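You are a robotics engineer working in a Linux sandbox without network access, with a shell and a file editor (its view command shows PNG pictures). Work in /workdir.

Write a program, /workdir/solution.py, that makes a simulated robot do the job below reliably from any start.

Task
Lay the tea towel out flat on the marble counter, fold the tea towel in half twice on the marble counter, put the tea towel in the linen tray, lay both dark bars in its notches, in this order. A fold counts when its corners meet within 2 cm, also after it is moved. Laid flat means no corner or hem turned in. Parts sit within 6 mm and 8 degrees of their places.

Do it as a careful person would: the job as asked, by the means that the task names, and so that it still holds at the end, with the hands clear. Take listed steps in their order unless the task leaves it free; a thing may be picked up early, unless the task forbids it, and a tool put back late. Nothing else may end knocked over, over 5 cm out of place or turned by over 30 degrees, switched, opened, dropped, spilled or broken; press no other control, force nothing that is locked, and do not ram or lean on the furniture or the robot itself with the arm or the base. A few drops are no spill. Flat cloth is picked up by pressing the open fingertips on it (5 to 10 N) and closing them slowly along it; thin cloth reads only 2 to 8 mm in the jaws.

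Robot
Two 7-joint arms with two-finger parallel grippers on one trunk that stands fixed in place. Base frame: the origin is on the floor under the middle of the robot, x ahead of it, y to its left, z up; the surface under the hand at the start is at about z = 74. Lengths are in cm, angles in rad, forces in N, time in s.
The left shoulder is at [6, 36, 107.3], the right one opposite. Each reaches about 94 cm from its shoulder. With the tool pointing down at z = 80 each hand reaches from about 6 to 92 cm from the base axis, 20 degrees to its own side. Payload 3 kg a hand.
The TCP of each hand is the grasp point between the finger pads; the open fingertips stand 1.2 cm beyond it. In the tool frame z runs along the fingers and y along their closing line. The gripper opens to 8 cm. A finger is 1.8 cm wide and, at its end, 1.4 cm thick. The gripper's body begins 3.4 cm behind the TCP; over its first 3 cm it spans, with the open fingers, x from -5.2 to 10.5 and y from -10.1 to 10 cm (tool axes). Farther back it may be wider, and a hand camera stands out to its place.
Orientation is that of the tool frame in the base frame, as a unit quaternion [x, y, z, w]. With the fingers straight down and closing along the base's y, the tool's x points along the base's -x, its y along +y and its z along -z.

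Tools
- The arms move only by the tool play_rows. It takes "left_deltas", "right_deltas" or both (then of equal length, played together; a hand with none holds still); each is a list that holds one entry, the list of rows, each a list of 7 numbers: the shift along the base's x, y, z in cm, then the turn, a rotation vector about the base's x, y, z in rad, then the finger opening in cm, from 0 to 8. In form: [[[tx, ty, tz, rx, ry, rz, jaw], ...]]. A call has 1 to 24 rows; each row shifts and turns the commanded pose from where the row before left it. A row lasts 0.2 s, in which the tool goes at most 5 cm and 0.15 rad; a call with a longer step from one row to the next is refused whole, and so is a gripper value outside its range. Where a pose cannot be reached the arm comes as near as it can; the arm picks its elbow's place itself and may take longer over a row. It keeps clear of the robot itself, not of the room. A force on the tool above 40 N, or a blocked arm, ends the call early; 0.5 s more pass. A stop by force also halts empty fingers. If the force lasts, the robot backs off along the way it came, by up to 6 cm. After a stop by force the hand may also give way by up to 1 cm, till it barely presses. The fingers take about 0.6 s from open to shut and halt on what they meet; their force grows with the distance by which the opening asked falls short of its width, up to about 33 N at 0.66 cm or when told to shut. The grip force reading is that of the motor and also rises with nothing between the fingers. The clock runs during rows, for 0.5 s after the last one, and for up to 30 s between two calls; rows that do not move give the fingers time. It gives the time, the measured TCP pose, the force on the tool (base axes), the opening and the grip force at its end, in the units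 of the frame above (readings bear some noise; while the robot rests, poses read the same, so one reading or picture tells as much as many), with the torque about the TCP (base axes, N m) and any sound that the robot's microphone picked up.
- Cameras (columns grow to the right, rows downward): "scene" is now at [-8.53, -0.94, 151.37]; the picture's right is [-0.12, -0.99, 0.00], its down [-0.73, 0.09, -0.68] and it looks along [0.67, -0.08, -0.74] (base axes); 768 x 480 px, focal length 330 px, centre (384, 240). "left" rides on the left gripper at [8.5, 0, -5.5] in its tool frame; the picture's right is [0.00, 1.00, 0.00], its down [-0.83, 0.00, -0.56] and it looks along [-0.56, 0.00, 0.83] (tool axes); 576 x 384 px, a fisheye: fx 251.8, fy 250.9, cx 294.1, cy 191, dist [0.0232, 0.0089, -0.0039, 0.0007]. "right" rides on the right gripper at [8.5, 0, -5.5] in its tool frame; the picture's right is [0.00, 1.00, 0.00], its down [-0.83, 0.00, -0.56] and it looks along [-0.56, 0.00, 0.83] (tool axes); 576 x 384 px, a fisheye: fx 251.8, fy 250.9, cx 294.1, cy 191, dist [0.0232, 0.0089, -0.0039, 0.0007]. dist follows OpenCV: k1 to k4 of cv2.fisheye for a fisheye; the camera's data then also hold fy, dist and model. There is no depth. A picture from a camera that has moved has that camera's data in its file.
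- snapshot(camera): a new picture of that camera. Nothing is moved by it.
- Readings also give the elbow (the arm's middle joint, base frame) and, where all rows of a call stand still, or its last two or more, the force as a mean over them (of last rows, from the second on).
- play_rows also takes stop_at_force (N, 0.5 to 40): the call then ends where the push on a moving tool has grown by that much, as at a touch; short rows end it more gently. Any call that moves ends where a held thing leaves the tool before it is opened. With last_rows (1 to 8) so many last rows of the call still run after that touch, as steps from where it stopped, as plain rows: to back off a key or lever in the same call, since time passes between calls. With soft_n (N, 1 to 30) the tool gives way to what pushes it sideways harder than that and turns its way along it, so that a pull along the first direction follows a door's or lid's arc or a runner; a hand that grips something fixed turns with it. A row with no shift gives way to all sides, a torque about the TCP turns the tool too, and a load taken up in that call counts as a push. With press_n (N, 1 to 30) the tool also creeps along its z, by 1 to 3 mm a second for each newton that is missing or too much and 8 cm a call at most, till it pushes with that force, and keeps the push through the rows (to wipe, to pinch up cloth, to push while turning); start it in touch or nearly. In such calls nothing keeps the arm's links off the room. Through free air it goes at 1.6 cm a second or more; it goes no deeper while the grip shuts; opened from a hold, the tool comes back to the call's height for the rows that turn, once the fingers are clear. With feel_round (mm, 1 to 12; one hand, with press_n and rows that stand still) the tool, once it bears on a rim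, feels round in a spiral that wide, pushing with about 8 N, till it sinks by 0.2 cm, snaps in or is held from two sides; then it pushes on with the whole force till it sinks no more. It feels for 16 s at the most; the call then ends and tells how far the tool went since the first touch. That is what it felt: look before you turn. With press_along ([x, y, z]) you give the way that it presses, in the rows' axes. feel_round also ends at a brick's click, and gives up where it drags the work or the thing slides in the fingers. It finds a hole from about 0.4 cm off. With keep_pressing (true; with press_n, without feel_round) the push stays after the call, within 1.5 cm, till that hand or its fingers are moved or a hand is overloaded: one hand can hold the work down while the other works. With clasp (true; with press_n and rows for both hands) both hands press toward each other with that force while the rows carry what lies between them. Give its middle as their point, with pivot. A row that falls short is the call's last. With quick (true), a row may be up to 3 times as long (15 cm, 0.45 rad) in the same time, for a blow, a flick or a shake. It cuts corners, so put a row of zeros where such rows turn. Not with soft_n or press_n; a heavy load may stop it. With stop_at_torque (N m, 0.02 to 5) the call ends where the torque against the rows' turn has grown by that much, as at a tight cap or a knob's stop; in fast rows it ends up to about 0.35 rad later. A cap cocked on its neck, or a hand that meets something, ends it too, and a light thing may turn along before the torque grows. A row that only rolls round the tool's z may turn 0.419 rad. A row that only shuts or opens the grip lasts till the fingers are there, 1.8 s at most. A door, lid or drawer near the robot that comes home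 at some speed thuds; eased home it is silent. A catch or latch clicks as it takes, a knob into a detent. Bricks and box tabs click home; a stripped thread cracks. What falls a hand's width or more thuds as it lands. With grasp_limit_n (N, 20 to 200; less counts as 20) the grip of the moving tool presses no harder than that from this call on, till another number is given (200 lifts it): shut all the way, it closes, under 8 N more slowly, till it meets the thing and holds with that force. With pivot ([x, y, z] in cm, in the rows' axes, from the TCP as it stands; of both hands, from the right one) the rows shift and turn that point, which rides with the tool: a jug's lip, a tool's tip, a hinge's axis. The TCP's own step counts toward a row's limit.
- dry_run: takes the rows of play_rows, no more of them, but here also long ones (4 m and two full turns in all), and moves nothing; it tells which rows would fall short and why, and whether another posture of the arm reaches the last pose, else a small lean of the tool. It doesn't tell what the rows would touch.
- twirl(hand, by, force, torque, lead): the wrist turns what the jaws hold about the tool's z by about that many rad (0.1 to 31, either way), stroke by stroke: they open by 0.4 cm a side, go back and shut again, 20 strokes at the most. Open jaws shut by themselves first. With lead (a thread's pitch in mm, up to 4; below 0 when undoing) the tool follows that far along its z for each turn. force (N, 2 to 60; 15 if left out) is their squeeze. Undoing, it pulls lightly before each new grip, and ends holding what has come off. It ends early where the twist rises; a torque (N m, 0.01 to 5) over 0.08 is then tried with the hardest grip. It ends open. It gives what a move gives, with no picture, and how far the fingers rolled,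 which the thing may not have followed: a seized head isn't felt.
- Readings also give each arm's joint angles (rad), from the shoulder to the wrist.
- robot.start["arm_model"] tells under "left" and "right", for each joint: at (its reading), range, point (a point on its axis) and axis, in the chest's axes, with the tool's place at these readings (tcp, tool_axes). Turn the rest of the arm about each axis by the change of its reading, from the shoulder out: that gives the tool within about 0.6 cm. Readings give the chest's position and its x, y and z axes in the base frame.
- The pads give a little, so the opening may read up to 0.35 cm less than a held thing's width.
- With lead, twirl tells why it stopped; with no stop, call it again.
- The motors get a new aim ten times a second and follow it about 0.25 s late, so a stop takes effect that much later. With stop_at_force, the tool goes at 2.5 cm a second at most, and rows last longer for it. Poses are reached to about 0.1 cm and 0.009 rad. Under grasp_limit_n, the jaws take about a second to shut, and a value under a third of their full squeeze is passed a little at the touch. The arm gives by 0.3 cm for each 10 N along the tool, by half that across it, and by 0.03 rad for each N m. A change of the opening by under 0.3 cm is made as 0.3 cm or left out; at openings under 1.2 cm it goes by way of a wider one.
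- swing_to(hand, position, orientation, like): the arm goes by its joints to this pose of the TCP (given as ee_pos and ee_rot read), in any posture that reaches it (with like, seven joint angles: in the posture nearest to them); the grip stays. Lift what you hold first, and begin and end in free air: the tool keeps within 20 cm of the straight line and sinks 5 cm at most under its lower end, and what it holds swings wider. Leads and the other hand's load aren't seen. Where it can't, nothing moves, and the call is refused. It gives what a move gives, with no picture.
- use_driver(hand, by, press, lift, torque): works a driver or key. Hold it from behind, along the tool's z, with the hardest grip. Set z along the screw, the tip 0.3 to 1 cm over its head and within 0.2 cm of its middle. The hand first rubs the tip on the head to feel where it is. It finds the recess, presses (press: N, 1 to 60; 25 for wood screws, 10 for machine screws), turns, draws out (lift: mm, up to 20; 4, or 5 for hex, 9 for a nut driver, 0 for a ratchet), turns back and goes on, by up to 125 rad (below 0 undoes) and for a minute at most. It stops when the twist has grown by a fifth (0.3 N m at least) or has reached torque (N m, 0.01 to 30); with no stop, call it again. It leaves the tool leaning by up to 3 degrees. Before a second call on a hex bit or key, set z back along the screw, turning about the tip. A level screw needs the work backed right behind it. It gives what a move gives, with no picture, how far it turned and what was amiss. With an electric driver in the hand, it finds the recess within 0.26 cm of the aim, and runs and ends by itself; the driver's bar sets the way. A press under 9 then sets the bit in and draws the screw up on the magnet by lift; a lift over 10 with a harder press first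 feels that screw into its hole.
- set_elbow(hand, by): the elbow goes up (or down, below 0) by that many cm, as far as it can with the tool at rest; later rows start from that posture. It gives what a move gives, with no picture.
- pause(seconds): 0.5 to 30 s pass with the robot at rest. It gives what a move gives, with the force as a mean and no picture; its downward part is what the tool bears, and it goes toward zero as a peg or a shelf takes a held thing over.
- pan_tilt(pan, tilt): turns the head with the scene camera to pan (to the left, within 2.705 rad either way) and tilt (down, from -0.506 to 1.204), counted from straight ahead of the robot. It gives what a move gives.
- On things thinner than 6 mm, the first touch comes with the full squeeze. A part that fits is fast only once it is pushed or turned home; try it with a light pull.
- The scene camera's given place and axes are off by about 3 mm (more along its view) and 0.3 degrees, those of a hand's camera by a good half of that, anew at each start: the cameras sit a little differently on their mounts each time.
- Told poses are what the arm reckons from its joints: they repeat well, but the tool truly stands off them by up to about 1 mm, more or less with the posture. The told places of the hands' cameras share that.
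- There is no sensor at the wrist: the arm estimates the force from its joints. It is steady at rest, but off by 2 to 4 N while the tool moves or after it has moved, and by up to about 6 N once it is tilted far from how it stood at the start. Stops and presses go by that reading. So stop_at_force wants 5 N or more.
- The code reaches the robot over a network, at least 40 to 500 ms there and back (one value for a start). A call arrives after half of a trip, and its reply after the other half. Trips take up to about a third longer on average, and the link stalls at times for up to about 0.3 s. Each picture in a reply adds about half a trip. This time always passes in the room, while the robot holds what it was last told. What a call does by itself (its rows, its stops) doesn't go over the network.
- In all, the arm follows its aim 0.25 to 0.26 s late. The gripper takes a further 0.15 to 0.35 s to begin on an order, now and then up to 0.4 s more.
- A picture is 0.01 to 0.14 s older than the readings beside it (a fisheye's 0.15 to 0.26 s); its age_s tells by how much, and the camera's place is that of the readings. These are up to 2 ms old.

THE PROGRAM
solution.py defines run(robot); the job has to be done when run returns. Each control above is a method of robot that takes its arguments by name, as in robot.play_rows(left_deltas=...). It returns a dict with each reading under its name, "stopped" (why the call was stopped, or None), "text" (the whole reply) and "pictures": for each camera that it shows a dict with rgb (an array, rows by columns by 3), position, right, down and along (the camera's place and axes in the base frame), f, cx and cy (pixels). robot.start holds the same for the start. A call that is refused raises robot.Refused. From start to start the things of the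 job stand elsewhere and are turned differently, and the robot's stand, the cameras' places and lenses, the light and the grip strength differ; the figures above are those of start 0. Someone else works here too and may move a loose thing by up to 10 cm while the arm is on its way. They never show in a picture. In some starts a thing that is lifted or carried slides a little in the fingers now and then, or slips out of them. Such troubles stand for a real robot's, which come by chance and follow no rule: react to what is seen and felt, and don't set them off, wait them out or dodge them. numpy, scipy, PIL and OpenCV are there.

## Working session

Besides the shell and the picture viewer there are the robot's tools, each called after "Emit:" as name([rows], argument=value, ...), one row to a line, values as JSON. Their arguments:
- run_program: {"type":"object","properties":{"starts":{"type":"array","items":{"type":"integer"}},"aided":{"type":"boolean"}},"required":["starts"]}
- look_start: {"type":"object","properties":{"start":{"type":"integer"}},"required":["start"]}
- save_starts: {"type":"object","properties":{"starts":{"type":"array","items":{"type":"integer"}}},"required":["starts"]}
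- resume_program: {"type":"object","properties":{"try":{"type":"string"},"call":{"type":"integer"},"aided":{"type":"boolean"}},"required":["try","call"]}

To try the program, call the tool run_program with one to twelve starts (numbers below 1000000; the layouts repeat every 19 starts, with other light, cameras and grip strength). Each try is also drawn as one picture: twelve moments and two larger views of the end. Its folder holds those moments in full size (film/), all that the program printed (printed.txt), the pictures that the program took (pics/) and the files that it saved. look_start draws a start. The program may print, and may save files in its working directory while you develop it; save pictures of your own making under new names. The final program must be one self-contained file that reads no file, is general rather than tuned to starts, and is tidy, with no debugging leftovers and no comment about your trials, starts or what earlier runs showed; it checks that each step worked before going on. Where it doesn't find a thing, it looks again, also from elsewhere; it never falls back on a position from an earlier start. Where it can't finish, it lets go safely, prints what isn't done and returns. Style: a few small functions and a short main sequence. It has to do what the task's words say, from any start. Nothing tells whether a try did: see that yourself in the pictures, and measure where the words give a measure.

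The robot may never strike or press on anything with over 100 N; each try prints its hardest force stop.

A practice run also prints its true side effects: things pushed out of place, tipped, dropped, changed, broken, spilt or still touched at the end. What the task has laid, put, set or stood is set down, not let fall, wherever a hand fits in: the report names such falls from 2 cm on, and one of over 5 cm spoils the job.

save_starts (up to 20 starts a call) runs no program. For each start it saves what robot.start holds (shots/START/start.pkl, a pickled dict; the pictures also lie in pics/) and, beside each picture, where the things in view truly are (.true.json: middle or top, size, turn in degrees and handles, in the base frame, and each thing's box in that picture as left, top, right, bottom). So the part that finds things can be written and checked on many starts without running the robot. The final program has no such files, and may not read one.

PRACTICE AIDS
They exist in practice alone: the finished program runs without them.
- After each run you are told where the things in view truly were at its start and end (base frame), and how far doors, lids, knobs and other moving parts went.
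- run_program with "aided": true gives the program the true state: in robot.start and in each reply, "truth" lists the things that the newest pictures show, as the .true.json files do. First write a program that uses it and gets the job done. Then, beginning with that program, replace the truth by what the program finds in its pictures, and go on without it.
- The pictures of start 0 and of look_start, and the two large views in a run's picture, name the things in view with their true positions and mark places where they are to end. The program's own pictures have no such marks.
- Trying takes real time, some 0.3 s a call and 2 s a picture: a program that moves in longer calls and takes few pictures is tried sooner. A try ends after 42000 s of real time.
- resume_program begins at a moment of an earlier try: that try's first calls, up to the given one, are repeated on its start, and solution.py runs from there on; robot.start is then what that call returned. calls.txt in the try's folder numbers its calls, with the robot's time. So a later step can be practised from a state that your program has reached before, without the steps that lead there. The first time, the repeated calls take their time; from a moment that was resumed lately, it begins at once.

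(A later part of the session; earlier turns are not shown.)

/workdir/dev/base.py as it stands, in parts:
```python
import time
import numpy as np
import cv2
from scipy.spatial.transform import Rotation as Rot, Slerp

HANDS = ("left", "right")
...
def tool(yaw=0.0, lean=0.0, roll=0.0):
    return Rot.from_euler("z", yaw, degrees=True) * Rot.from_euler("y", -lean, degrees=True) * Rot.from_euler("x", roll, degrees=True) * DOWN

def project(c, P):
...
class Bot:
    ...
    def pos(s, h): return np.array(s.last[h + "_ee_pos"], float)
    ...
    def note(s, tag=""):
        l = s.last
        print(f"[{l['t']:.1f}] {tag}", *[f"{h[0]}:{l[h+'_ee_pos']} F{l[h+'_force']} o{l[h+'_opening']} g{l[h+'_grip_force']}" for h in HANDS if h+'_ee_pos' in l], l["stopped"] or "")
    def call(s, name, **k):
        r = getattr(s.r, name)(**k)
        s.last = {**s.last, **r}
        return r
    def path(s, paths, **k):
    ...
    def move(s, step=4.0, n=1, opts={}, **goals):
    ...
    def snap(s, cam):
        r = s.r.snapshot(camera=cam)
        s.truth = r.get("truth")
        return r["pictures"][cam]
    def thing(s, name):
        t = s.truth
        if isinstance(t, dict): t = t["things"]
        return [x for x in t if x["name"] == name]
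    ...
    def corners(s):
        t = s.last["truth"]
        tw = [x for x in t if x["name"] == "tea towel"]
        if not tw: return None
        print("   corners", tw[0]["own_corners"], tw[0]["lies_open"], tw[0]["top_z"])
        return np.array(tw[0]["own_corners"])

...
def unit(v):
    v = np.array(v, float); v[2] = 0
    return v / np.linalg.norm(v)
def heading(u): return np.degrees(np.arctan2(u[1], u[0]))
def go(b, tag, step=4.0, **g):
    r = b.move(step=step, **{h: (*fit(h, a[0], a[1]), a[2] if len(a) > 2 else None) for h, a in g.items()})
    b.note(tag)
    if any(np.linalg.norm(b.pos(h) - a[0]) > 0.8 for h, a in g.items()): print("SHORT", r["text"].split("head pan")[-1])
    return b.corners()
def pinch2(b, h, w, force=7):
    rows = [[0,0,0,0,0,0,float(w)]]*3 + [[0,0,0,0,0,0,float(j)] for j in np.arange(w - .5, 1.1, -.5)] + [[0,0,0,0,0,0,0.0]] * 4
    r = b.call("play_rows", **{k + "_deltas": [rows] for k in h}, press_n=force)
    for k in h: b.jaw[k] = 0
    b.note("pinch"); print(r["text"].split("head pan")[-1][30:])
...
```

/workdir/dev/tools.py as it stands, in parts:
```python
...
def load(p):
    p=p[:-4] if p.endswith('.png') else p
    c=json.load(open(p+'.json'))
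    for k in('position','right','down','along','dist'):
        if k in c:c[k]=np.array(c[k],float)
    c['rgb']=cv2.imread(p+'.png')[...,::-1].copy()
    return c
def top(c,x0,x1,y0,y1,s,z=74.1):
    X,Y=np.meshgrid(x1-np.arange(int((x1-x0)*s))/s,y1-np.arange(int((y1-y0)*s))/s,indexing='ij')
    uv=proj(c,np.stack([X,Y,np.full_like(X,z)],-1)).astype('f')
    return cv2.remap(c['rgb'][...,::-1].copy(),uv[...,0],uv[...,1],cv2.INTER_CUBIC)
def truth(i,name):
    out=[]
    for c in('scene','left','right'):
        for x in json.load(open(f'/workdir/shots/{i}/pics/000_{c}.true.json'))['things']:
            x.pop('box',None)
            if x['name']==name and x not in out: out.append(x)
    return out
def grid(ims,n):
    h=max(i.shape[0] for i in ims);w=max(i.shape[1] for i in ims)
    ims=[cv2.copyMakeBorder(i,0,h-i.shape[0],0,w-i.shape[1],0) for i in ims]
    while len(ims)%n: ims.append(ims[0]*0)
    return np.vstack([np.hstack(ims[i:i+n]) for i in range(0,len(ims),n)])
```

```bash
cd /workdir; ls -la --time-style=full-iso runs/004*/printed.txt runs/004*/solution.py
```

```text
-rw-r--r-- 1 agent agent 3381 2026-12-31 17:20:14.013520153 +0000 runs/004_start0/printed.txt
-rw-r--r-- 1 agent agent 6640 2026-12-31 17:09:51.706460217 +0000 runs/004_start0/solution.py
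-rw-r--r-- 1 agent agent 3375 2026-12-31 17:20:33.742726864 +0000 runs/004_start1/printed.txt
-rw-r--r-- 1 agent agent 6640 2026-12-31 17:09:51.501142819 +0000 runs/004_start1/solution.py
-rw-r--r-- 1 agent agent 3369 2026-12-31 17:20:10.417520315 +0000 runs/004_start15/printed.txt
-rw-r--r-- 1 agent agent 6640 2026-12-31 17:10:30.450370708 +0000 runs/004_start15/solution.py
-rw-r--r-- 1 agent agent 3359 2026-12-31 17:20:16.199374205 +0000 runs/004_start16/printed.txt
-rw-r--r-- 1 agent agent 6640 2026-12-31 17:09:49.551642298 +0000 runs/004_start16/solution.py
-rw-r--r-- 1 agent agent 3378 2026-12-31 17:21:30.763721537 +0000 runs/004_start4/printed.txt
-rw-r--r-- 1 agent agent 6640 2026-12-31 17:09:49.155664829 +0000 runs/004_start4/solution.py
-rw-r--r-- 1 agent agent 3379 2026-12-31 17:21:07.720426638 +0000 runs/004_start7/printed.txt
-rw-r--r-- 1 agent agent 6640 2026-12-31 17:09:48.907620946 +0000 runs/004_start7/solution.py
-rw-r--r-- 1 agent agent 3395 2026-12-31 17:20:34.877838959 +0000 runs/004_start8/printed.txt
-rw-r--r-- 1 agent agent 6640 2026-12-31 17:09:51.500259685 +0000 runs/004_start8/solution.py
-rw-r--r-- 1 agent agent 3382 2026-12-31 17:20:25.323411362 +0000 runs/004_start9/printed.txt
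-rw-r--r-- 1 agent agent 6640 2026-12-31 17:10:29.672840743 +0000 runs/004_start9/solution.py
```

```bash
cd /workdir && ls runs/004_start0/pics | grep png | tr '\n' ' '; python3 -c "
import sys;sys.path.insert(0,'dev')
from tools import *
out=[]
for i in (0,1,4,7,8,9,15,16):
    cx,cy,_=truth(i,'marble counter')[0]['top']
    r=sorted(glob.glob(f'runs/004_start{i}/pics/*right.png'))
    l=sorted(glob.glob(f'runs/004_start{i}/pics/*left.png'))
    for p in (r[1],l[-1]):
        im=top(load(p),cx-31,cx+8,cy-20,cy+52,5.2)
        cv2.putText(im,str(i),(5,20),0,.7,(0,255,0),2)
        out.append(im)
cv2.imwrite('v/a.png',grid(out,4))
out=[]
for i in (0,1,4,7,8,9,15,16):
    r=sorted(glob.glob(f'runs/004_start{i}/pics/*right.png'))
    l=sorted(glob.glob(f'runs/004_start{i}/pics/*left.png'))
    for p in (l[1],l[2],r[2],r[3]):
        out.append(cv2.imread(p)[130:340,200:385])
cv2.imwrite('v/b.png',grid(out,8))
"; grep -h pinch runs/004_start*/printed.txt | cut -c1-150 | sed -n '1~2p'
```

```text
000_left.png 000_right.png 000_scene.png 002_left.png 006_left.png 016_right.png 017_scene.png 019_right.png 024_right.png 027_scene.png 031_scene.png 036_left.png 037_scene.png [7.5] pinch l:[53.94, 19.62, 75.42] F[-2.0, 0.1, 8.4] o0.23 g33.1 r:[49.27, -30.35, 106.82] F[-0.8, 0.4, -0.3] o8.0 g0.0 
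[12.2] pinch l:[49.9, 38.01, 75.39] F[0.0, 0.5, 3.8] o0.25 g9.6 r:[58.67, -23.92, 99.01] F[-0.3, 1.0, 1.2] o8.0 g0.0 
[12.8] pinch l:[60.43, 40.04, 75.42] F[-0.7, -0.7, 7.0] o0.27 g7.0 r:[57.86, -22.85, 98.36] F[-0.3, -0.6, 0.3] o8.01 g0.0 
[12.1] pinch l:[61.69, 33.84, 75.41] F[-1.1, 0.1, 7.0] o0.31 g3.2 r:[54.87, -36.46, 105.88] F[-1.9, -0.3, 0.1] o8.0 g0.1 
[14.2] pinch l:[52.07, 35.1, 75.36] F[2.0, 1.3, 6.5] o0.29 g4.0 r:[42.84, -30.12, 106.3] F[-0.4, -1.0, 0.5] o8.0 g0.1 
[12.3] pinch l:[44.01, 22.9, 75.4] F[-0.5, -0.8, 7.1] o0.27 g8.5 r:[39.23, -41.09, 107.31] F[-1.9, 0.2, 0.8] o7.99 g0.2 
[8.7] pinch l:[51.59, 33.39, 75.4] F[-0.3, -0.3, 7.1] o0.24 g24.9 r:[49.77, -22.99, 100.83] F[-1.4, -0.3, 1.7] o8.01 g0.1 
[8.4] pinch l:[38.18, 32.31, 75.44] F[0.0, -0.1, 2.2] o0.27 g20.0 r:[56.38, -27.09, 99.57] F[0.5, -1.0, 0.5] o8.01 g0.0 
```

View /workdir/v/a.png

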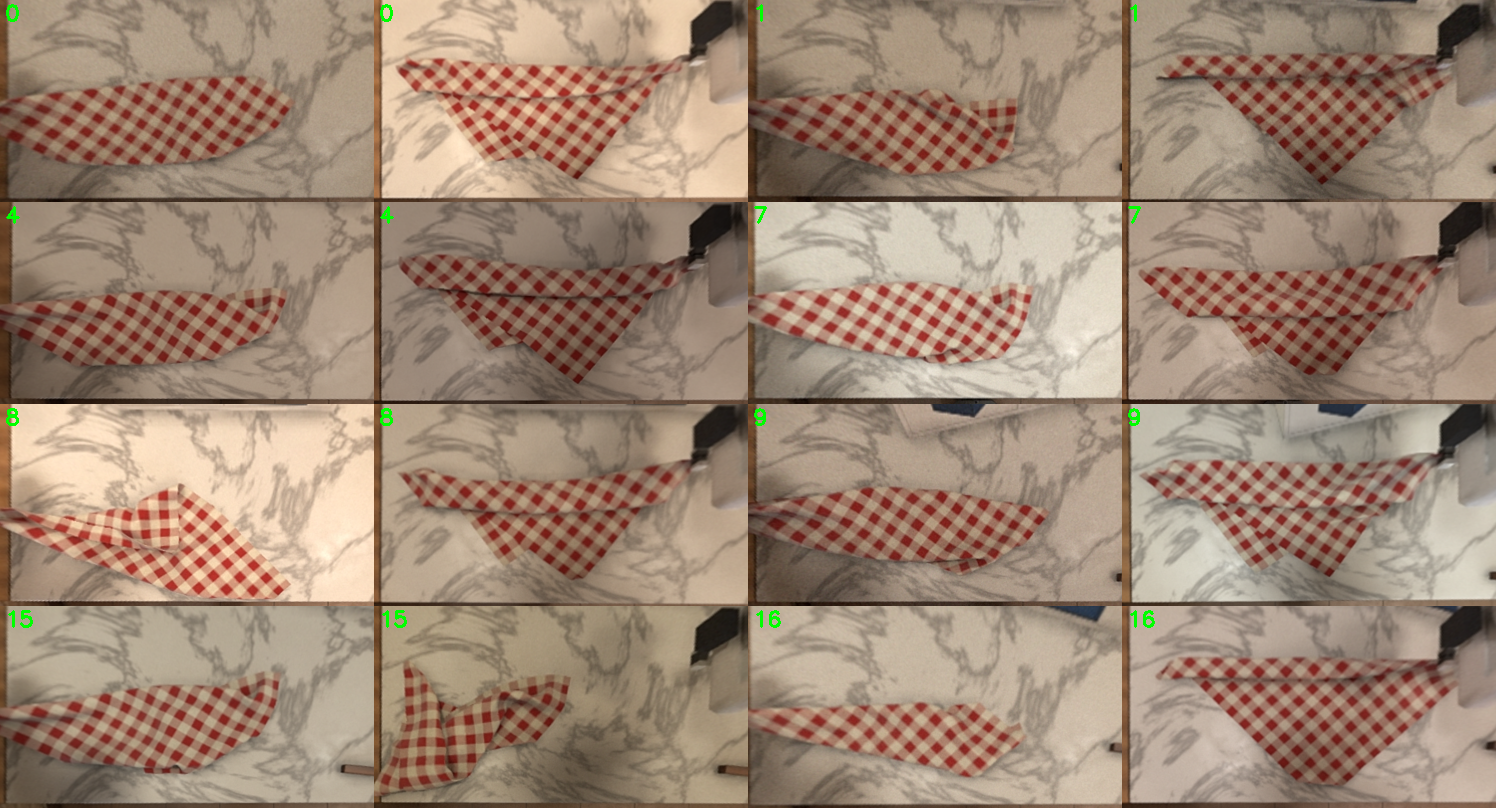

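View /workdir/v/b.png

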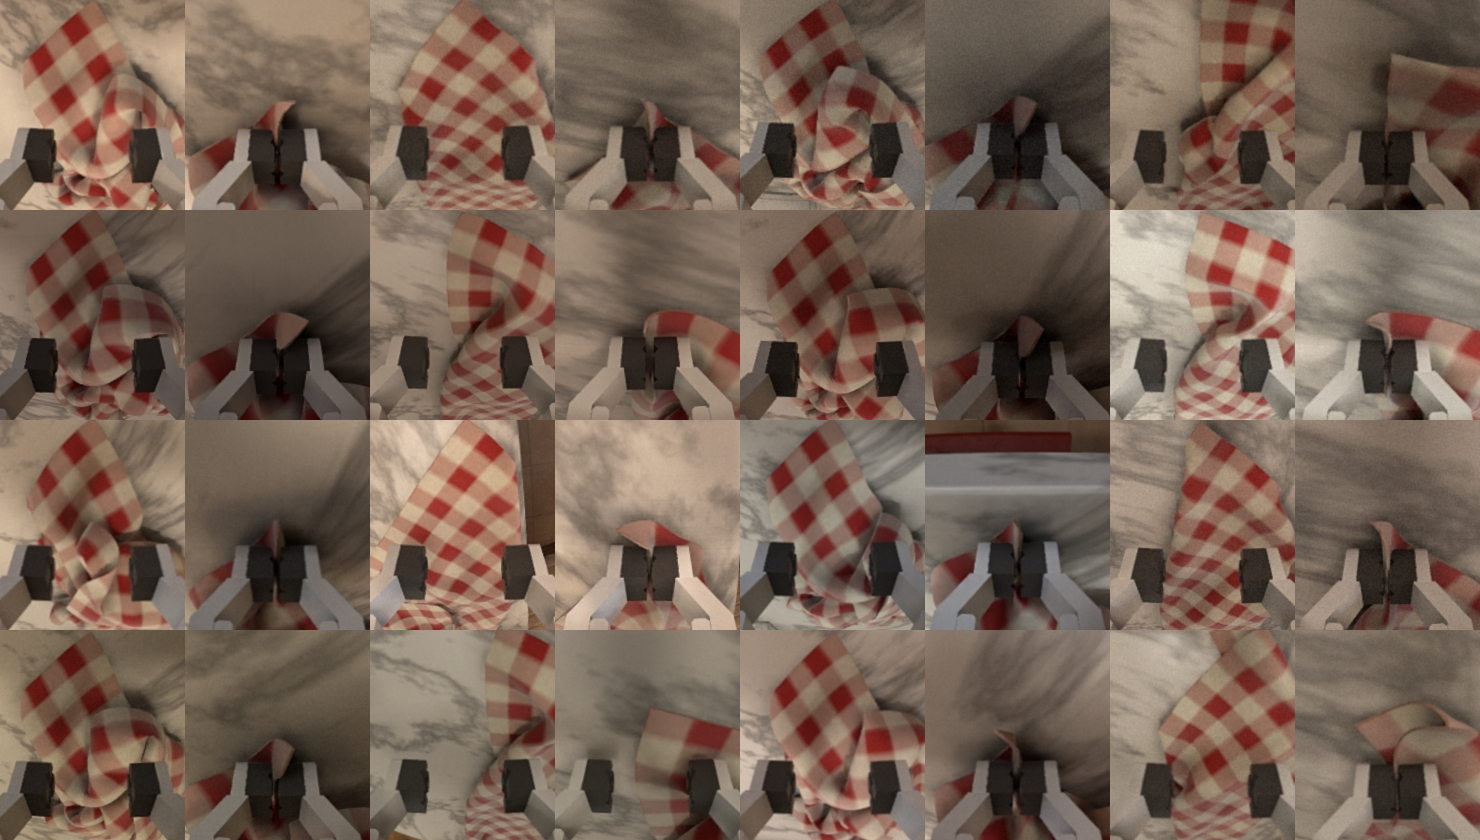

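```bash
cd /workdir && python3 - <<'EOF'
s=open('dev/base.py').read()
s=s.replace('import time\n','import time\nimport builtins\ndef print(*a):\n    with open("log.txt","a") as f: builtins.print(*a,file=f)\n')
i=s.index('def pinch2')
s=s[:i]+'''
def pinch2(b, h, w, force=7, mode=0):
    b.call("play_rows", **{k + "_deltas": [[[0,0,0,0,0,0,float(w)]]*3] for k in h}, press_n=force); b.note("press")
    if mode == 0:
        rows = [[0,0,0,0,0,0,float(j)] for j in np.arange(w - .7, 1.3, -.7)] + [[0,0,0,0,0,0,0.0]]
        r = b.call("play_rows", **{k + "_deltas": [rows] for k in h})
    else:
        r = b.call("play_rows", **{k + "_deltas": [[[0,0,0,0,0,0,0.0]]] for k in h})
    for k in h: b.jaw[k] = 0
    b.note(f"pinch{mode}")
def redmap(c, x0, x1, y0, y1, s):
    X, Y = np.meshgrid(np.arange(x0, x1, 1/s), np.arange(y0, y1, 1/s), indexing="ij")
    uv = project(c, np.stack([X, Y, np.full_like(X, 74.2)], -1)).astype("f")
    im = cv2.remap(c["rgb"], uv[..., 0], uv[..., 1], cv2.INTER_LINEAR).astype(float) + 1
    return X, Y, (im[..., 0] - im[..., 1]) / (im[..., 0] + im[..., 1])
def bisector(c, p):
    X, Y, a = redmap(c, p[0]-5, p[0]+5, p[1]-5, p[1]+5, 5)
    m = (a > np.percentile(a, 30) + 0.07) & (np.hypot(X-p[0], Y-p[1]) < 4.5)
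    return unit([X[m].mean()-p[0], Y[m].mean()-p[1], 0])
def corner_pinch(b, h, c, u, d=2.6, w=3.2, shots=True, mode=0):
    g = np.array([*(c + d * u)[:2], 0]); R = tool(heading(u))
    go(b, "over", **{h: (g + [0, 0, 86], R, w)})
    u = bisector(b.snap(h), c); print("bisector", heading(u))
    g = np.array([*(c + d * u)[:2], 0]); R = tool(heading(u))
    b.move(step=3, **{h: (g + [0, 0, 78], R, w)})
    b.move(step=2, **{h: (g + [0, 0, 75.4], R, w)})
    pinch2(b, [h], w, mode=mode)
    if shots: b.snap(h)
    return g
'''
open('dev/base.py','w').write(s)
EOF
cat > dev/e4.py <<'EOF'
def run(robot):
    b = Bot(robot)
    b.truth = robot.start["truth"]
    cx, cy, _ = b.thing("marble counter")[0]["top"]
    F = cx - 29.5
    tw = b.thing("tea towel")[0]
    C = np.array(tw["own_corners"])
    key = int(round(C[0][0] * 10)) % 2
    away = int(round(C[0][1] * 10)) % 2
    builtins.print("mode", key, "away", away)
    u = unit(np.array(tw["centre"]) - C[0]); u = Rot.from_euler("z", -10, degrees=True).apply(u)
    g = corner_pinch(b, "left", C[0], u, mode=key)
    go(b, "up", left=([g[0], g[1], 105], tool(-20)), right=([F+5, cy-35, 105], tool(40)))
    go(b, "hang", left=([F+10, cy+10, 134], tool(-70)))
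    go(b, "hang2", step=3, left=([F+10, cy-4, 131], tool(-90)))
    go(b, "lay", step=3, left=([F+10, cy+32, 90], tool(-90)))
    C = go(b, "drag", step=3, left=([F+10, cy+47, 80], tool(-90)), right=([F+8, cy+3, 106], tool(0)))
    b.snap("right")
    g = corner_pinch(b, "right", C[2], unit(C[0] - C[2]), mode=key)
    go(b, "up", right=([g[0], g[1], 84], tool(90)))
    C = go(b, "both", left=([F+6, cy+44, 108], tool(-90)), right=([F+6, cy-6.5, 108], tool(90)))
    go(b, "front", left=([F-1, cy+44, 100], tool(-90)), right=([F-1, cy-6.5, 100], tool(90)))
    C = go(b, "lay", step=2.5, left=([F+26, cy+44, 82], tool(-90)), right=([F+26, cy-6.5, 82], tool(90)))
    go(b, "down", step=2.5, right=([F+26, cy-6.5, 77.5], tool(90)))
    b.move(n=1, right=(None, None, 4))
    C = go(b, "look", right=([F+6, cy+10, 108], tool(0), 3.2))
    b.snap("right")
    g = corner_pinch(b, "right", C[1], unit(unit(C[0] - C[1]) + unit(C[2] - C[1])), mode=key)
    go(b, "up", right=([g[0], g[1], 88], tool(45)))
    yl, yr = cy + 40, cy - 0.5
    C = go(b, "both", left=([F+14, yl, 114], tool(-90)), right=([F+14, yr, 114], tool(90)))
    b.snap("scene")
    if away:
        go(b, "front", left=([F-4, yl, 112], tool(-120)), right=([F-4, yr, 112], tool(120)))
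        go(b, "low", left=([F-3, yl, 82], tool(-135)), right=([F-3, yr, 82], tool(135)))
        b.snap("scene")
        go(b, "drag", step=3, left=([F+20, yl, 79], tool(-135)), right=([F+20, yr, 79], tool(135)))
        go(b, "drag", step=3, left=([F+31, yl, 76], tool(-135)), right=([F+31, yr, 76], tool(135)))
    else:
        go(b, "back", left=([F+31, yl, 110], tool(-45)), right=([F+31, yr, 110], tool(45)))
        b.snap("scene")
        go(b, "lay", step=2.5, left=([F+22, yl, 100], tool(-45)), right=([F+22, yr, 100], tool(45)))
        go(b, "lay", step=2.5, left=([F+2, yl, 76], tool(-45)), right=([F+2, yr, 76], tool(45)))
    b.snap("scene")
    b.move(n=1, left=(None, None, 4), right=(None, None, 4)); b.corners()
    b.move(left=(b.pos("left") + [0, 0, 10],), right=(b.pos("right") + [0, 0, 10],))
    C = go(b, "look", left=([F+8, cy+20, 108], tool(0), 8), right=([F+8, cy-15, 108], tool(0), 8))
    b.snap("left"); b.snap("right"); b.snap("scene")
EOF
cat dev/base.py dev/e4.py > solution.py; python3 -c "
import sys;sys.path.insert(0,'dev')
from tools import *
for i in range(19):
    C=truth(i,'tea towel')[0]['own_corners'];print(i,int(round(C[0][0]*10))%2,int(round(C[0][1]*10))%2,end=' | ')
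"
```

```text
0 0 0 | 1 0 0 | 2 0 0 | 3 0 1 | 4 0 1 | 5 0 0 | 6 1 0 | 7 0 0 | 8 0 1 | 9 0 0 | 10 0 0 | 11 1 0 | 12 1 1 | 13 1 0 | 14 1 1 | 15 0 1 | 16 0 1 | 17 0 1 | 18 1 0 | 
```

Emit:
run_program(starts=[0,2,6,18,3,12], aided=true)

```text
start 0: the program ran to its end; ended at 78 s after 49 calls; force stops 0; side effects: none; picture: runs/005_start0/film.png
truly, at the start (base frame, cm): tea towel middle [66.6, 24.0, 76.1], its own corners [[51.0, 19.4, 74.1], [65.8, 16.9, 74.1], [74.7, 32.6, 74.1], [68.4, 25.5, 81.4]], 22% lying open; marble counter top [75.0, -9.0, 74.0], turned 90.0 degrees; linen tray top [73.5, -47.0, 74.8], turned -90.0 degrees; dark bar middle [51.5, -42.7, 74.8], turned -93.0 degrees; dark bar middle [56.5, -46.5, 74.8], turned -92.0 degrees; wing nut middle [55.0, 47.5, 75.2], turned -120.0 degrees; thick washer middle [66.5, 48.5, 74.4], turned -90.0 degrees; pusher block middle [74.0, 47.5, 75.8], turned -90.0 degrees; linen tray middle [73.5, -47.0, 76.3], turned -90.0 degrees; wing nut middle [59.5, 54.5, 75.2], turned -70.0 degrees
truly, at the end (base frame, cm): tea towel middle [66.8, 26.7, 75.4], its own corners [[45.2, 31.5, 74.9], [60.8, 37.9, 74.4], [67.4, 4.1, 74.4], [79.2, 31.7, 75.8]], 30% lying open; marble counter top [75.0, -9.0, 74.0], turned 90.0 degrees; linen tray top [73.5, -47.0, 74.8], turned -90.0 degrees; dark bar middle [51.5, -42.7, 74.8], turned -93.0 degrees; dark bar middle [56.5, -46.5, 74.8], turned -92.0 degrees; linen tray middle [73.5, -47.0, 76.3], turned -90.0 degrees
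truly, parts that move: blue mailer left inner wall turns from 90 (shut) to 0 (open) degrees: -0 at the start, -0 to -0 on the way, -0 at the end; blue mailer left front ear turns from 90 (shut) to 0 (open) degrees: -0 at the start, -0 to -0 on the way, -0 at the end; blue mailer front wall turns from 90 (shut) to 0 (open) degrees: 0 at the start, 0 to 0 on the way, 0 at the end
mode 0 away 0

start 2: the program ran to its end; ended at 86 s after 49 calls; force stops 0; side effects: none; picture: runs/005_start2/film.png
truly, at the start (base frame, cm): tea towel middle [63.0, 27.7, 75.9], its own corners [[47.2, 24.6, 74.1], [60.1, 20.1, 74.1], [71.7, 35.6, 74.1], [67.3, 35.6, 74.7]], 21% lying open; marble counter top [69.9, -4.0, 74.0], turned 90.0 degrees; linen tray top [68.5, -42.0, 74.8], turned -90.0 degrees; dark bar middle [45.6, -32.2, 74.8], turned -95.0 degrees; dark bar middle [50.4, -37.3, 74.8], turned -91.0 degrees; linen tray middle [68.5, -42.0, 76.3], turned -90.0 degrees; wing nut middle [50.0, 52.5, 75.2], turned -120.0 degrees
truly, at the end (base frame, cm): tea towel middle [57.0, 15.6, 74.3], its own corners [[39.9, 38.0, 74.7], [39.0, -6.3, 74.2], [69.4, -7.3, 74.1], [69.9, 36.2, 74.1]], 90% lying open; marble counter top [69.9, -4.0, 74.0], turned 90.0 degrees; linen tray top [68.5, -42.0, 74.8], turned -90.0 degrees; dark bar middle [45.6, -32.2, 74.8], turned -95.0 degrees; dark bar middle [50.4, -37.3, 74.8], turned -91.0 degrees
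truly, parts that move: blue mailer left front ear turns from 90 (shut) to 0 (open) degrees: -0 at the start, -0 to -0 on the way, -0 at the end; blue mailer front wall turns from 90 (shut) to 0 (open) degrees: 0 at the start, 0 to 0 on the way, 0 at the end; blue mailer right front ear turns from 90 (shut) to 0 (open) degrees: -0 at the start, -0 to -0 on the way, -0 at the end; blue mailer right outer wall turns from 90 (shut) to 0 (open) degrees: -0 at the start, -0 to -0 on the way, -0 at the end
mode 0 away 0

start 6: the program ran to its end; ended at 77 s after 49 calls; force stops 0; side effects: none; picture: runs/005_start6/film.png
truly, at the start (base frame, cm): tea towel middle [59.9, 17.5, 75.9], its own corners [[44.7, 15.0, 74.1], [59.5, 10.9, 74.2], [68.0, 27.4, 74.1], [58.7, 15.3, 80.3]], 20% lying open; marble counter top [70.0, -14.0, 74.0], turned 90.0 degrees; linen tray top [68.5, -52.0, 74.8], turned -90.0 degrees; dark bar middle [44.4, -49.2, 74.8], turned -87.0 degrees; dark bar middle [49.7, -51.8, 74.8], turned -95.0 degrees; linen tray middle [68.5, -52.0, 76.3], turned -90.0 degrees; mailer leaflet middle [86.4, -7.9, 88.7], turned -98.0 degrees
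truly, at the end (base frame, cm): tea towel middle [62.3, 22.5, 75.3], its own corners [[40.6, 27.6, 74.6], [55.9, 32.8, 74.1], [66.8, 1.8, 74.1], [74.7, 29.7, 75.0]], 31% lying open; marble counter top [70.0, -14.0, 74.0], turned 90.0 degrees; linen tray top [68.5, -52.0, 74.8], turned -90.0 degrees; dark bar middle [44.4, -49.2, 74.8], turned -87.0 degrees; dark bar middle [49.7, -51.8, 74.8], turned -95.0 degrees
truly, parts that move: blue mailer left front ear turns from 90 (shut) to 0 (open) degrees: -0 at the start, -0 to -0 on the way, -0 at the end
mode 1 away 0

start 18: the program ran to its end; ended at 86 s after 49 calls; force stops 0; side effects: none; picture: runs/005_start18/film.png
truly, at the start (base frame, cm): tea towel middle [65.3, 27.7, 76.3], its own corners [[49.5, 24.2, 74.1], [63.8, 21.2, 74.1], [73.7, 34.7, 74.1], [64.4, 26.8, 80.0]], 20% lying open; marble counter top [74.9, -4.0, 74.0], turned 90.0 degrees; linen tray top [73.5, -42.0, 74.8], turned -90.0 degrees; dark bar middle [49.6, -42.7, 74.8], turned -96.0 degrees; dark bar middle [55.5, -33.6, 74.8], turned -87.0 degrees; linen tray middle [73.5, -42.0, 76.3], turned -90.0 degrees
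truly, at the end (base frame, cm): tea towel middle [67.3, 32.1, 75.2], its own corners [[44.7, 35.5, 75.2], [72.8, 31.5, 74.1], [58.5, 22.3, 74.2], [76.6, 32.6, 77.8]], 28% lying open; marble counter top [74.9, -4.0, 74.0], turned 90.0 degrees; linen tray top [73.5, -42.0, 74.8], turned -90.0 degrees; dark bar middle [49.6, -42.7, 74.8], turned -96.0 degrees; dark bar middle [55.5, -33.6, 74.8], turned -87.0 degrees
truly, parts that move: blue mailer front wall turns from 90 (shut) to 0 (open) degrees: 0 at the start, 0 to 0 on the way, 0 at the end; blue mailer right front ear turns from 90 (shut) to 0 (open) degrees: -0 at the start, -0 to -0 on the way, -0 at the end
mode 1 away 0

start 3: the program ran to its end; ended at 88 s after 50 calls; force stops 0; side effects: tea towel on the floor; picture: runs/005_start3/film.png
truly, at the start (base frame, cm): tea towel middle [62.3, 28.4, 76.2], its own corners [[47.6, 22.1, 74.1], [62.6, 21.6, 74.1], [68.8, 38.5, 74.1], [63.6, 25.6, 79.7]], 22% lying open; marble counter top [70.0, -9.0, 74.0], turned 90.0 degrees; linen tray top [68.5, -47.0, 74.8], turned -90.0 degrees; dark bar middle [43.6, -43.6, 74.8], turned -92.0 degrees; dark bar middle [49.4, -45.6, 74.8], turned -79.0 degrees; linen tray middle [68.5, -47.0, 76.3], turned -90.0 degrees
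truly, at the end (base frame, cm): tea towel middle [35.5, 29.3, 2.6], its own corners [[22.7, 34.8, 0.1], [40.5, 37.1, 0.1], [46.8, 29.2, 0.4], [46.7, 32.0, 0.7]], 15% lying open; marble counter top [70.0, -9.0, 74.0], turned 90.0 degrees; linen tray top [68.5, -47.0, 74.8], turned -90.0 degrees; dark bar middle [43.6, -43.6, 74.8], turned -92.0 degrees; dark bar middle [49.4, -45.6, 74.8], turned -79.0 degrees
mode 0 away 1

start 12: the program ran to its end; ended at 86 s after 50 calls; force stops 0; side effects: tea towel on the floor; picture: runs/005_start12/film.png
truly, at the start (base frame, cm): tea towel middle [59.9, 36.0, 76.1], its own corners [[44.1, 34.7, 74.1], [58.9, 29.5, 74.1], [69.5, 43.6, 74.1], [64.8, 41.6, 75.9]], 23% lying open; marble counter top [69.9, 1.0, 74.0], turned 90.0 degrees; linen tray top [68.5, -37.0, 74.8], turned -90.0 degrees; dark bar middle [44.8, -37.4, 74.8], turned -93.0 degrees; dark bar middle [51.1, -37.2, 74.8], turned -95.0 degrees; mailer leaflet middle [89.1, 0.5, 88.7], turned -80.0 degrees; linen tray middle [68.5, -37.0, 76.3], turned -90.0 degrees; pusher block middle [69.0, 57.5, 75.8], turned -90.0 degrees; thick washer middle [61.5, 58.5, 74.4], turned -90.0 degrees
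truly, at the end (base frame, cm): tea towel middle [35.5, 37.6, 2.2], its own corners [[20.4, 47.1, 0.1], [40.7, 41.0, 0.9], [37.3, 40.4, 0.1], [38.2, 41.1, 1.5]], 17% lying open; marble counter top [69.9, 1.0, 74.0], turned 90.0 degrees; linen tray top [68.5, -37.0, 74.8], turned -90.0 degrees; dark bar middle [44.8, -37.4, 74.8], turned -93.0 degrees; dark bar middle [51.1, -37.2, 74.8], turned -95.0 degrees
truly, parts that move: blue mailer front wall turns from 90 (shut) to 0 (open) degrees: 0 at the start, 0 to 0 on the way, 0 at the end; blue mailer right front ear turns from 90 (shut) to 0 (open) degrees: -0 at the start, -0 to -0 on the way, -0 at the end
mode 1 away 1
```

```bash
cd /workdir; for i in 0 2 6 18 3 12; do echo == $i; grep -E "pinch|SHORT" -B2 runs/005_start$i/log.txt | grep -E "pinch|press|SHORT" | sed -E 's/[lr]:\[[^]]*, ([0-9.]*)\] F\[[^]]*, ([-0-9.]*)\]/z\1 F\2/g' | cut -c1-200; tail -5 runs/005_start$i/log.txt | grep corners; done; python3 -c "
import sys;sys.path.insert(0,'dev')
from tools import *
out=[]
for i in (0,2,6,18,3,12):
    cx,cy,_=truth(i,'marble counter')[0]['top']
    r=sorted(glob.glob(f'runs/005_start{i}/pics/*right.png'))
    l=sorted(glob.glob(f'runs/005_start{i}/pics/*left.png'))
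    s=sorted(glob.glob(f'runs/005_start{i}/pics/*scene.png'))
    for p in (r[1],r[4],0,l[-1]):
        im=top(load(p),cx-33,cx+10,cy-20,cy+52,5.2) if p else cv2.imread(s[2])[20:243,150:524]
        cv2.putText(im,str(i),(5,20),0,.7,(0,255,0),2)
        out.append(im)
cv2.imwrite('v/a.png',grid(out,4))
"
```

```text
== 0
[5.9] press z75.42 F6.8 o3.2 g0.2 z106.82 F0.1 o8.0 g0.2 
[12.8] pinch0 z75.42 F6.7 o0.26 g16.8 z106.82 F0.0 o8.0 g0.1 
[34.5] press z79.95 F0.8 o0.26 g17.1 z75.37 F8.3 o3.22 g0.1 
[37.0] pinch0 z79.94 F0.8 o0.26 g17.4 z75.4 F5.4 o0.23 g24.1 
[57.4] press z82.03 F-0.2 o0.26 g17.5 z75.38 F5.8 o3.24 g0.4 
[59.9] pinch0 z82.03 F-0.3 o0.26 g17.5 z75.38 F6.1 o0.0 g18.5 
   corners [[45.7, 32.8, 75.8], [60.8, 37.9, 74.4], [67.4, 4.1, 74.4], [79.0, 31.7, 75.8]] 0.29 80.7
   corners [[45.2, 31.6, 74.9], [60.8, 37.9, 74.4], [67.4, 4.1, 74.4], [79.2, 31.7, 75.8]] 0.3 80.4
   corners [[45.2, 31.5, 74.9], [60.8, 37.9, 74.4], [67.4, 4.1, 74.4], [79.2, 31.7, 75.8]] 0.3 80.4
== 2
[5.9] press z75.37 F8.2 o3.17 g0.1 z100.5 F-0.7 o8.0 g0.1 
[8.1] pinch0 z75.38 F8.5 o0.25 g19.2 z100.49 F-0.7 o8.0 g0.1 
[31.6] press z79.99 F1.2 o0.25 g20.1 z75.58 F7.8 o3.2 g0.4 
[38.3] pinch0 z79.98 F1.1 o0.25 g19.6 z75.58 F7.5 o0.0 g2.5 
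SHORT , tilt: [-0.098, 0.845]
[60.1] press z81.97 F1.8 o0.25 g19.3 z75.64 F7.3 o3.2 g0.1 
[66.6] pinch0 z81.96 F1.8 o0.25 g19.9 z75.59 F6.4 o0.28 g10.7 
   corners [[40.9, 37.6, 75.5], [41.4, -6.7, 76.4], [69.4, -7.3, 74.1], [69.9, 36.2, 74.1]] 0.85 76.4
   corners [[39.9, 37.9, 74.7], [39.0, -6.3, 74.2], [69.4, -7.3, 74.1], [69.9, 36.2, 74.1]] 0.9 75.6
   corners [[39.9, 38.0, 74.7], [39.0, -6.3, 74.2], [69.4, -7.3, 74.1], [69.9, 36.2, 74.1]] 0.9 75.6
== 6
[5.5] press z75.43 F8.0 o3.21 g0.1 z105.78 F1.1 o7.99 g0.1 
[6.8] pinch1 z75.42 F7.2 o0.24 g33.0 z105.78 F1.1 o7.99 g0.0 
[27.5] press z80.11 F1.1 o0.22 g32.2 z75.42 F7.8 o3.19 g0.9 
[33.1] pinch1 z80.11 F1.4 o0.22 g31.4 z75.43 F6.2 o0.24 g6.5 
[56.4] press z82.11 F-0.3 o0.22 g32.2 z75.43 F7.6 o3.24 g0.1 
[58.5] pinch1 z82.11 F-0.3 o0.22 g31.8 z75.44 F7.0 o0.0 g24.2 
   corners [[40.8, 27.8, 75.5], [55.9, 32.8, 74.1], [66.8, 1.8, 74.1], [74.5, 29.6, 75.0]] 0.3 79.2
   corners [[40.6, 27.6, 74.6], [55.9, 32.8, 74.1], [66.8, 1.8, 74.1], [74.7, 29.7, 75.0]] 0.31 79.1
   corners [[40.6, 27.6, 74.6], [55.9, 32.8, 74.1], [66.8, 1.8, 74.1], [74.7, 29.7, 75.0]] 0.31 79.1
== 18
[6.5] press z75.43 F7.0 o3.19 g0.0 z102.12 F-0.5 o8.0 g0.0 
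[8.7] pinch1 z75.41 F6.6 o0.24 g41.7 z102.12 F-0.5 o8.0 g0.1 
[32.9] press z80.02 F-0.2 o0.24 g39.9 z75.44 F8.0 o3.18 g0.1 
[35.9] pinch1 z80.02 F-0.2 o0.24 g40.1 z75.46 F7.6 o0.0 g31.8 
SHORT , tilt: [-0.127, 0.824]
[62.1] press z82.13 F-0.7 o0.24 g41.3 z84.67 F1.6 o3.2 g0.0 
[63.5] pinch1 z82.13 F-0.7 o0.24 g41.1 z84.68 F1.5 o0.0 g32.0 
   corners [[45.5, 37.9, 75.7], [72.8, 31.5, 74.1], [58.5, 22.3, 74.2], [76.4, 32.5, 77.8]] 0.27 79.5
   corners [[44.8, 35.7, 75.4], [72.8, 31.5, 74.1], [58.5, 22.3, 74.2], [76.6, 32.6, 77.8]] 0.28 79.4
   corners [[44.7, 35.5, 75.2], [72.8, 31.5, 74.1], [58.5, 22.3, 74.2], [76.6, 32.6, 77.8]] 0.28 79.4
== 3
[6.5] press z75.41 F4.7 o3.2 g0.5 z107.04 F0.9 o7.99 g0.0 
[8.7] pinch0 z75.42 F6.4 o0.26 g19.1 z107.03 F0.8 o7.99 g0.1 
[31.1] press z80.04 F-0.2 o0.26 g19.0 z75.55 F7.0 o3.23 g0.0 
[38.1] pinch0 z80.04 F-0.2 o0.26 g18.8 z75.56 F6.5 o0.0 g7.7 
[63.2] press z82.15 F0.5 o0.26 g19.1 z75.56 F7.0 o3.2 g0.1 
[65.1] pinch0 z82.15 F0.5 o0.26 g18.9 z75.55 F5.2 o0.0 g18.5 
   corners [[72.9, 32.6, 75.9], [36.7, 41.0, 66.3], [40.5, 29.3, 50.7], [39.2, 32.6, 73.1]] 0.21 75.9
   corners [[24.9, 27.9, 63.6], [38.9, 39.3, 28.5], [44.8, 29.1, 13.4], [42.5, 32.5, 38.4]] 0.1 64.3
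   corners [[22.7, 34.8, 0.1], [40.5, 37.1, 0.1], [46.8, 29.2, 0.4], [46.7, 32.0, 0.7]] 0.15 8.0
== 12
[6.1] press z75.4 F13.9 o3.19 g0.7 z107.25 F-0.6 o7.99 g0.1 
[8.0] pinch1 z75.42 F4.2 o0.24 g30.4 z107.25 F-0.5 o7.99 g0.1 
[30.9] press z79.97 F-0.2 o0.24 g30.0 z75.46 F6.2 o3.16 g0.0 
[33.4] pinch1 z79.97 F-0.1 o0.24 g29.9 z75.49 F7.8 o0.0 g23.6 
[58.3] press z82.09 F0.0 o0.24 g30.4 z78.99 F0.5 o3.21 g0.2 
[59.7] pinch1 z82.09 F0.0 o0.24 g29.7 z78.99 F0.3 o0.0 g23.6 
   corners [[73.0, 42.5, 75.7], [38.8, 44.2, 65.6], [38.0, 41.7, 51.6], [39.4, 43.1, 74.4]] 0.21 75.7
   corners [[20.4, 42.8, 14.3], [40.7, 41.0, 0.5], [37.3, 40.4, 0.1], [37.7, 40.7, 1.1]] 0.14 14.7
   corners [[20.4, 47.1, 0.1], [40.7, 41.0, 0.9], [37.3, 40.4, 0.1], [38.2, 41.1, 1.5]] 0.17 7.7
```

View /workdir/v/a.png

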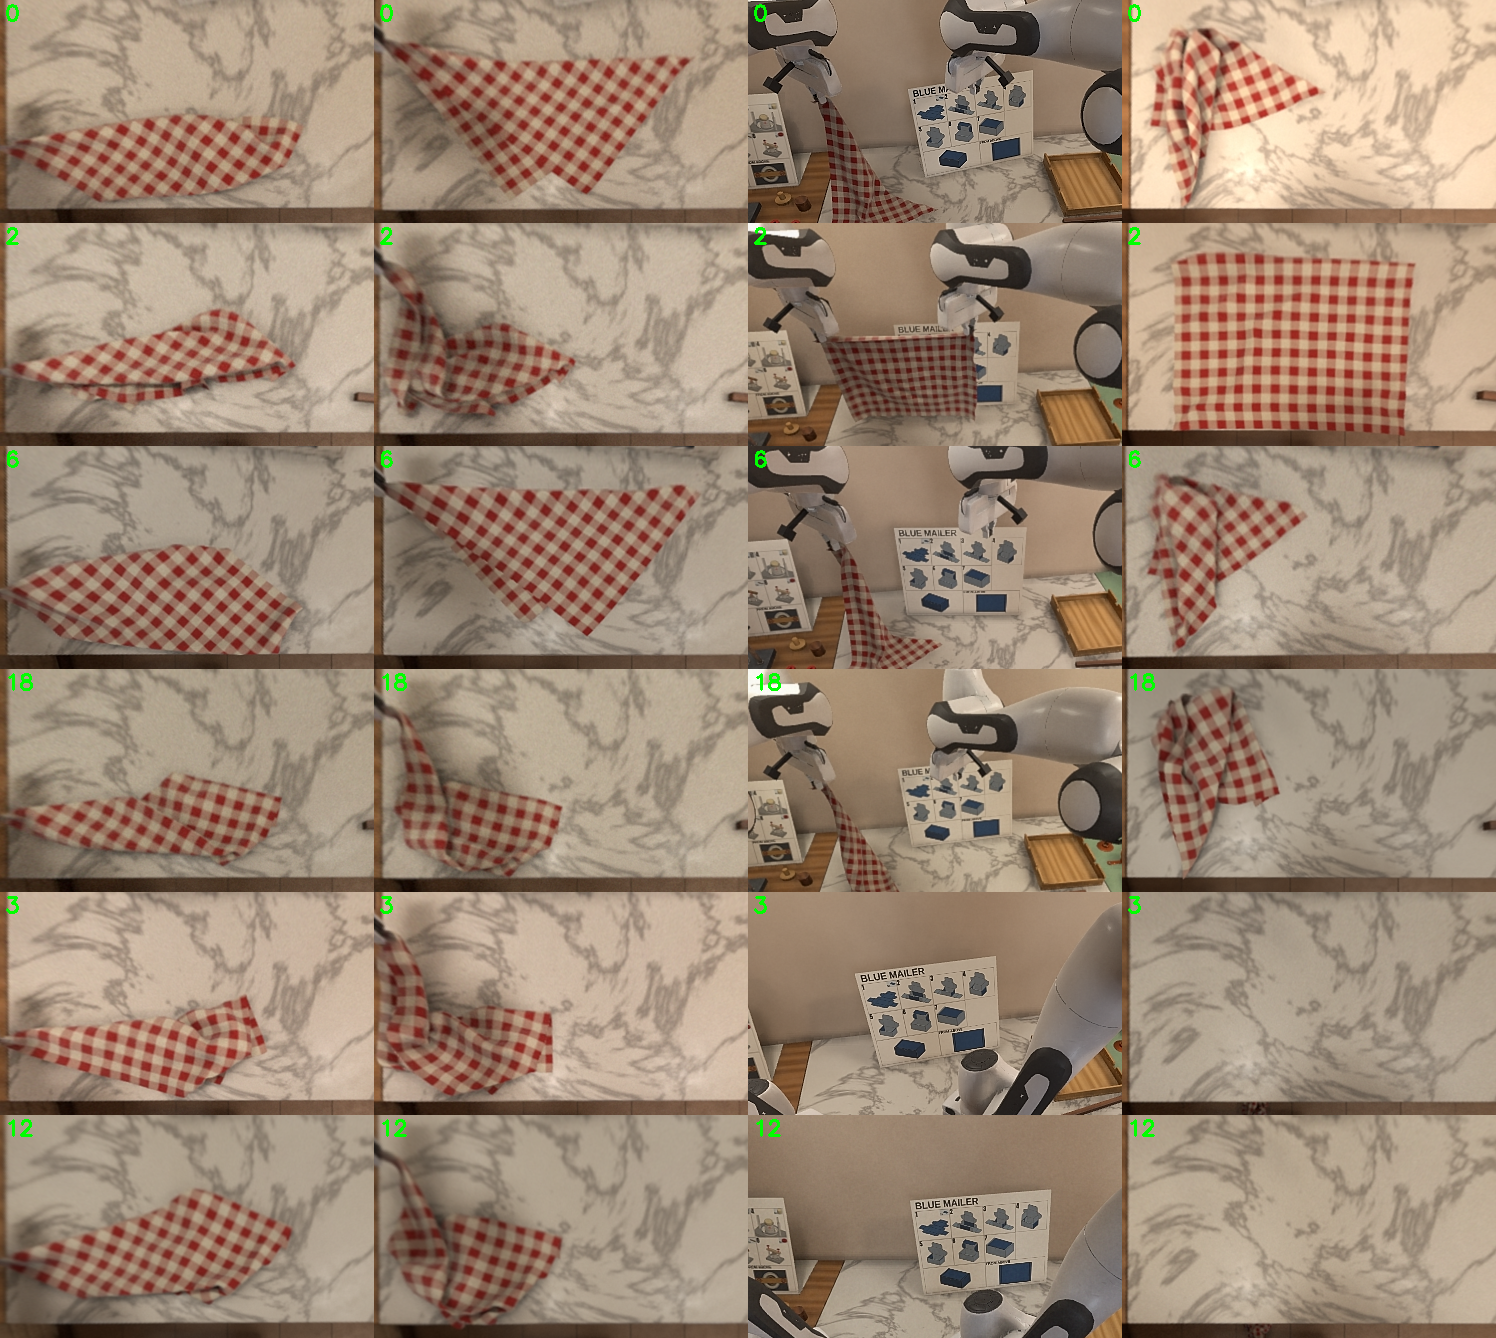

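```bash
cd /workdir; python3 -c "
import sys;sys.path.insert(0,'dev')
from tools import *
out=[]
for i in (0,2,6,18,3,12):
    r=sorted(glob.glob(f'runs/005_start{i}/pics/*right.png'))
    for p in (r[2],r[3],r[5],r[6]):
        im=cv2.imread(p)[60:340,200:385].copy();cv2.putText(im,str(i),(5,20),0,.7,(0,255,0),2)
        out.append(im)
a=grid(out,8)
l=sorted(glob.glob(f'runs/005_start2/pics/*left.png'))
cv2.imwrite('v/b.png',a)
cv2.imwrite('v/a.png',top(load(l[-1]),36,76,-10,42,20))
"; grep -A1 SHORT runs/005_start2/log.txt | cut -c1-400; tail -4 runs/005_start2/calls.txt
```

```text
SHORT , tilt: [-0.098, 0.845]
stopped in row 4 (right hand): the held thing left the tool; the commanded pose is now the measured one
46 84.7 s play_rows
47 84.9 s snapshot
48 85.2 s snapshot
49 85.5 s snapshot
```

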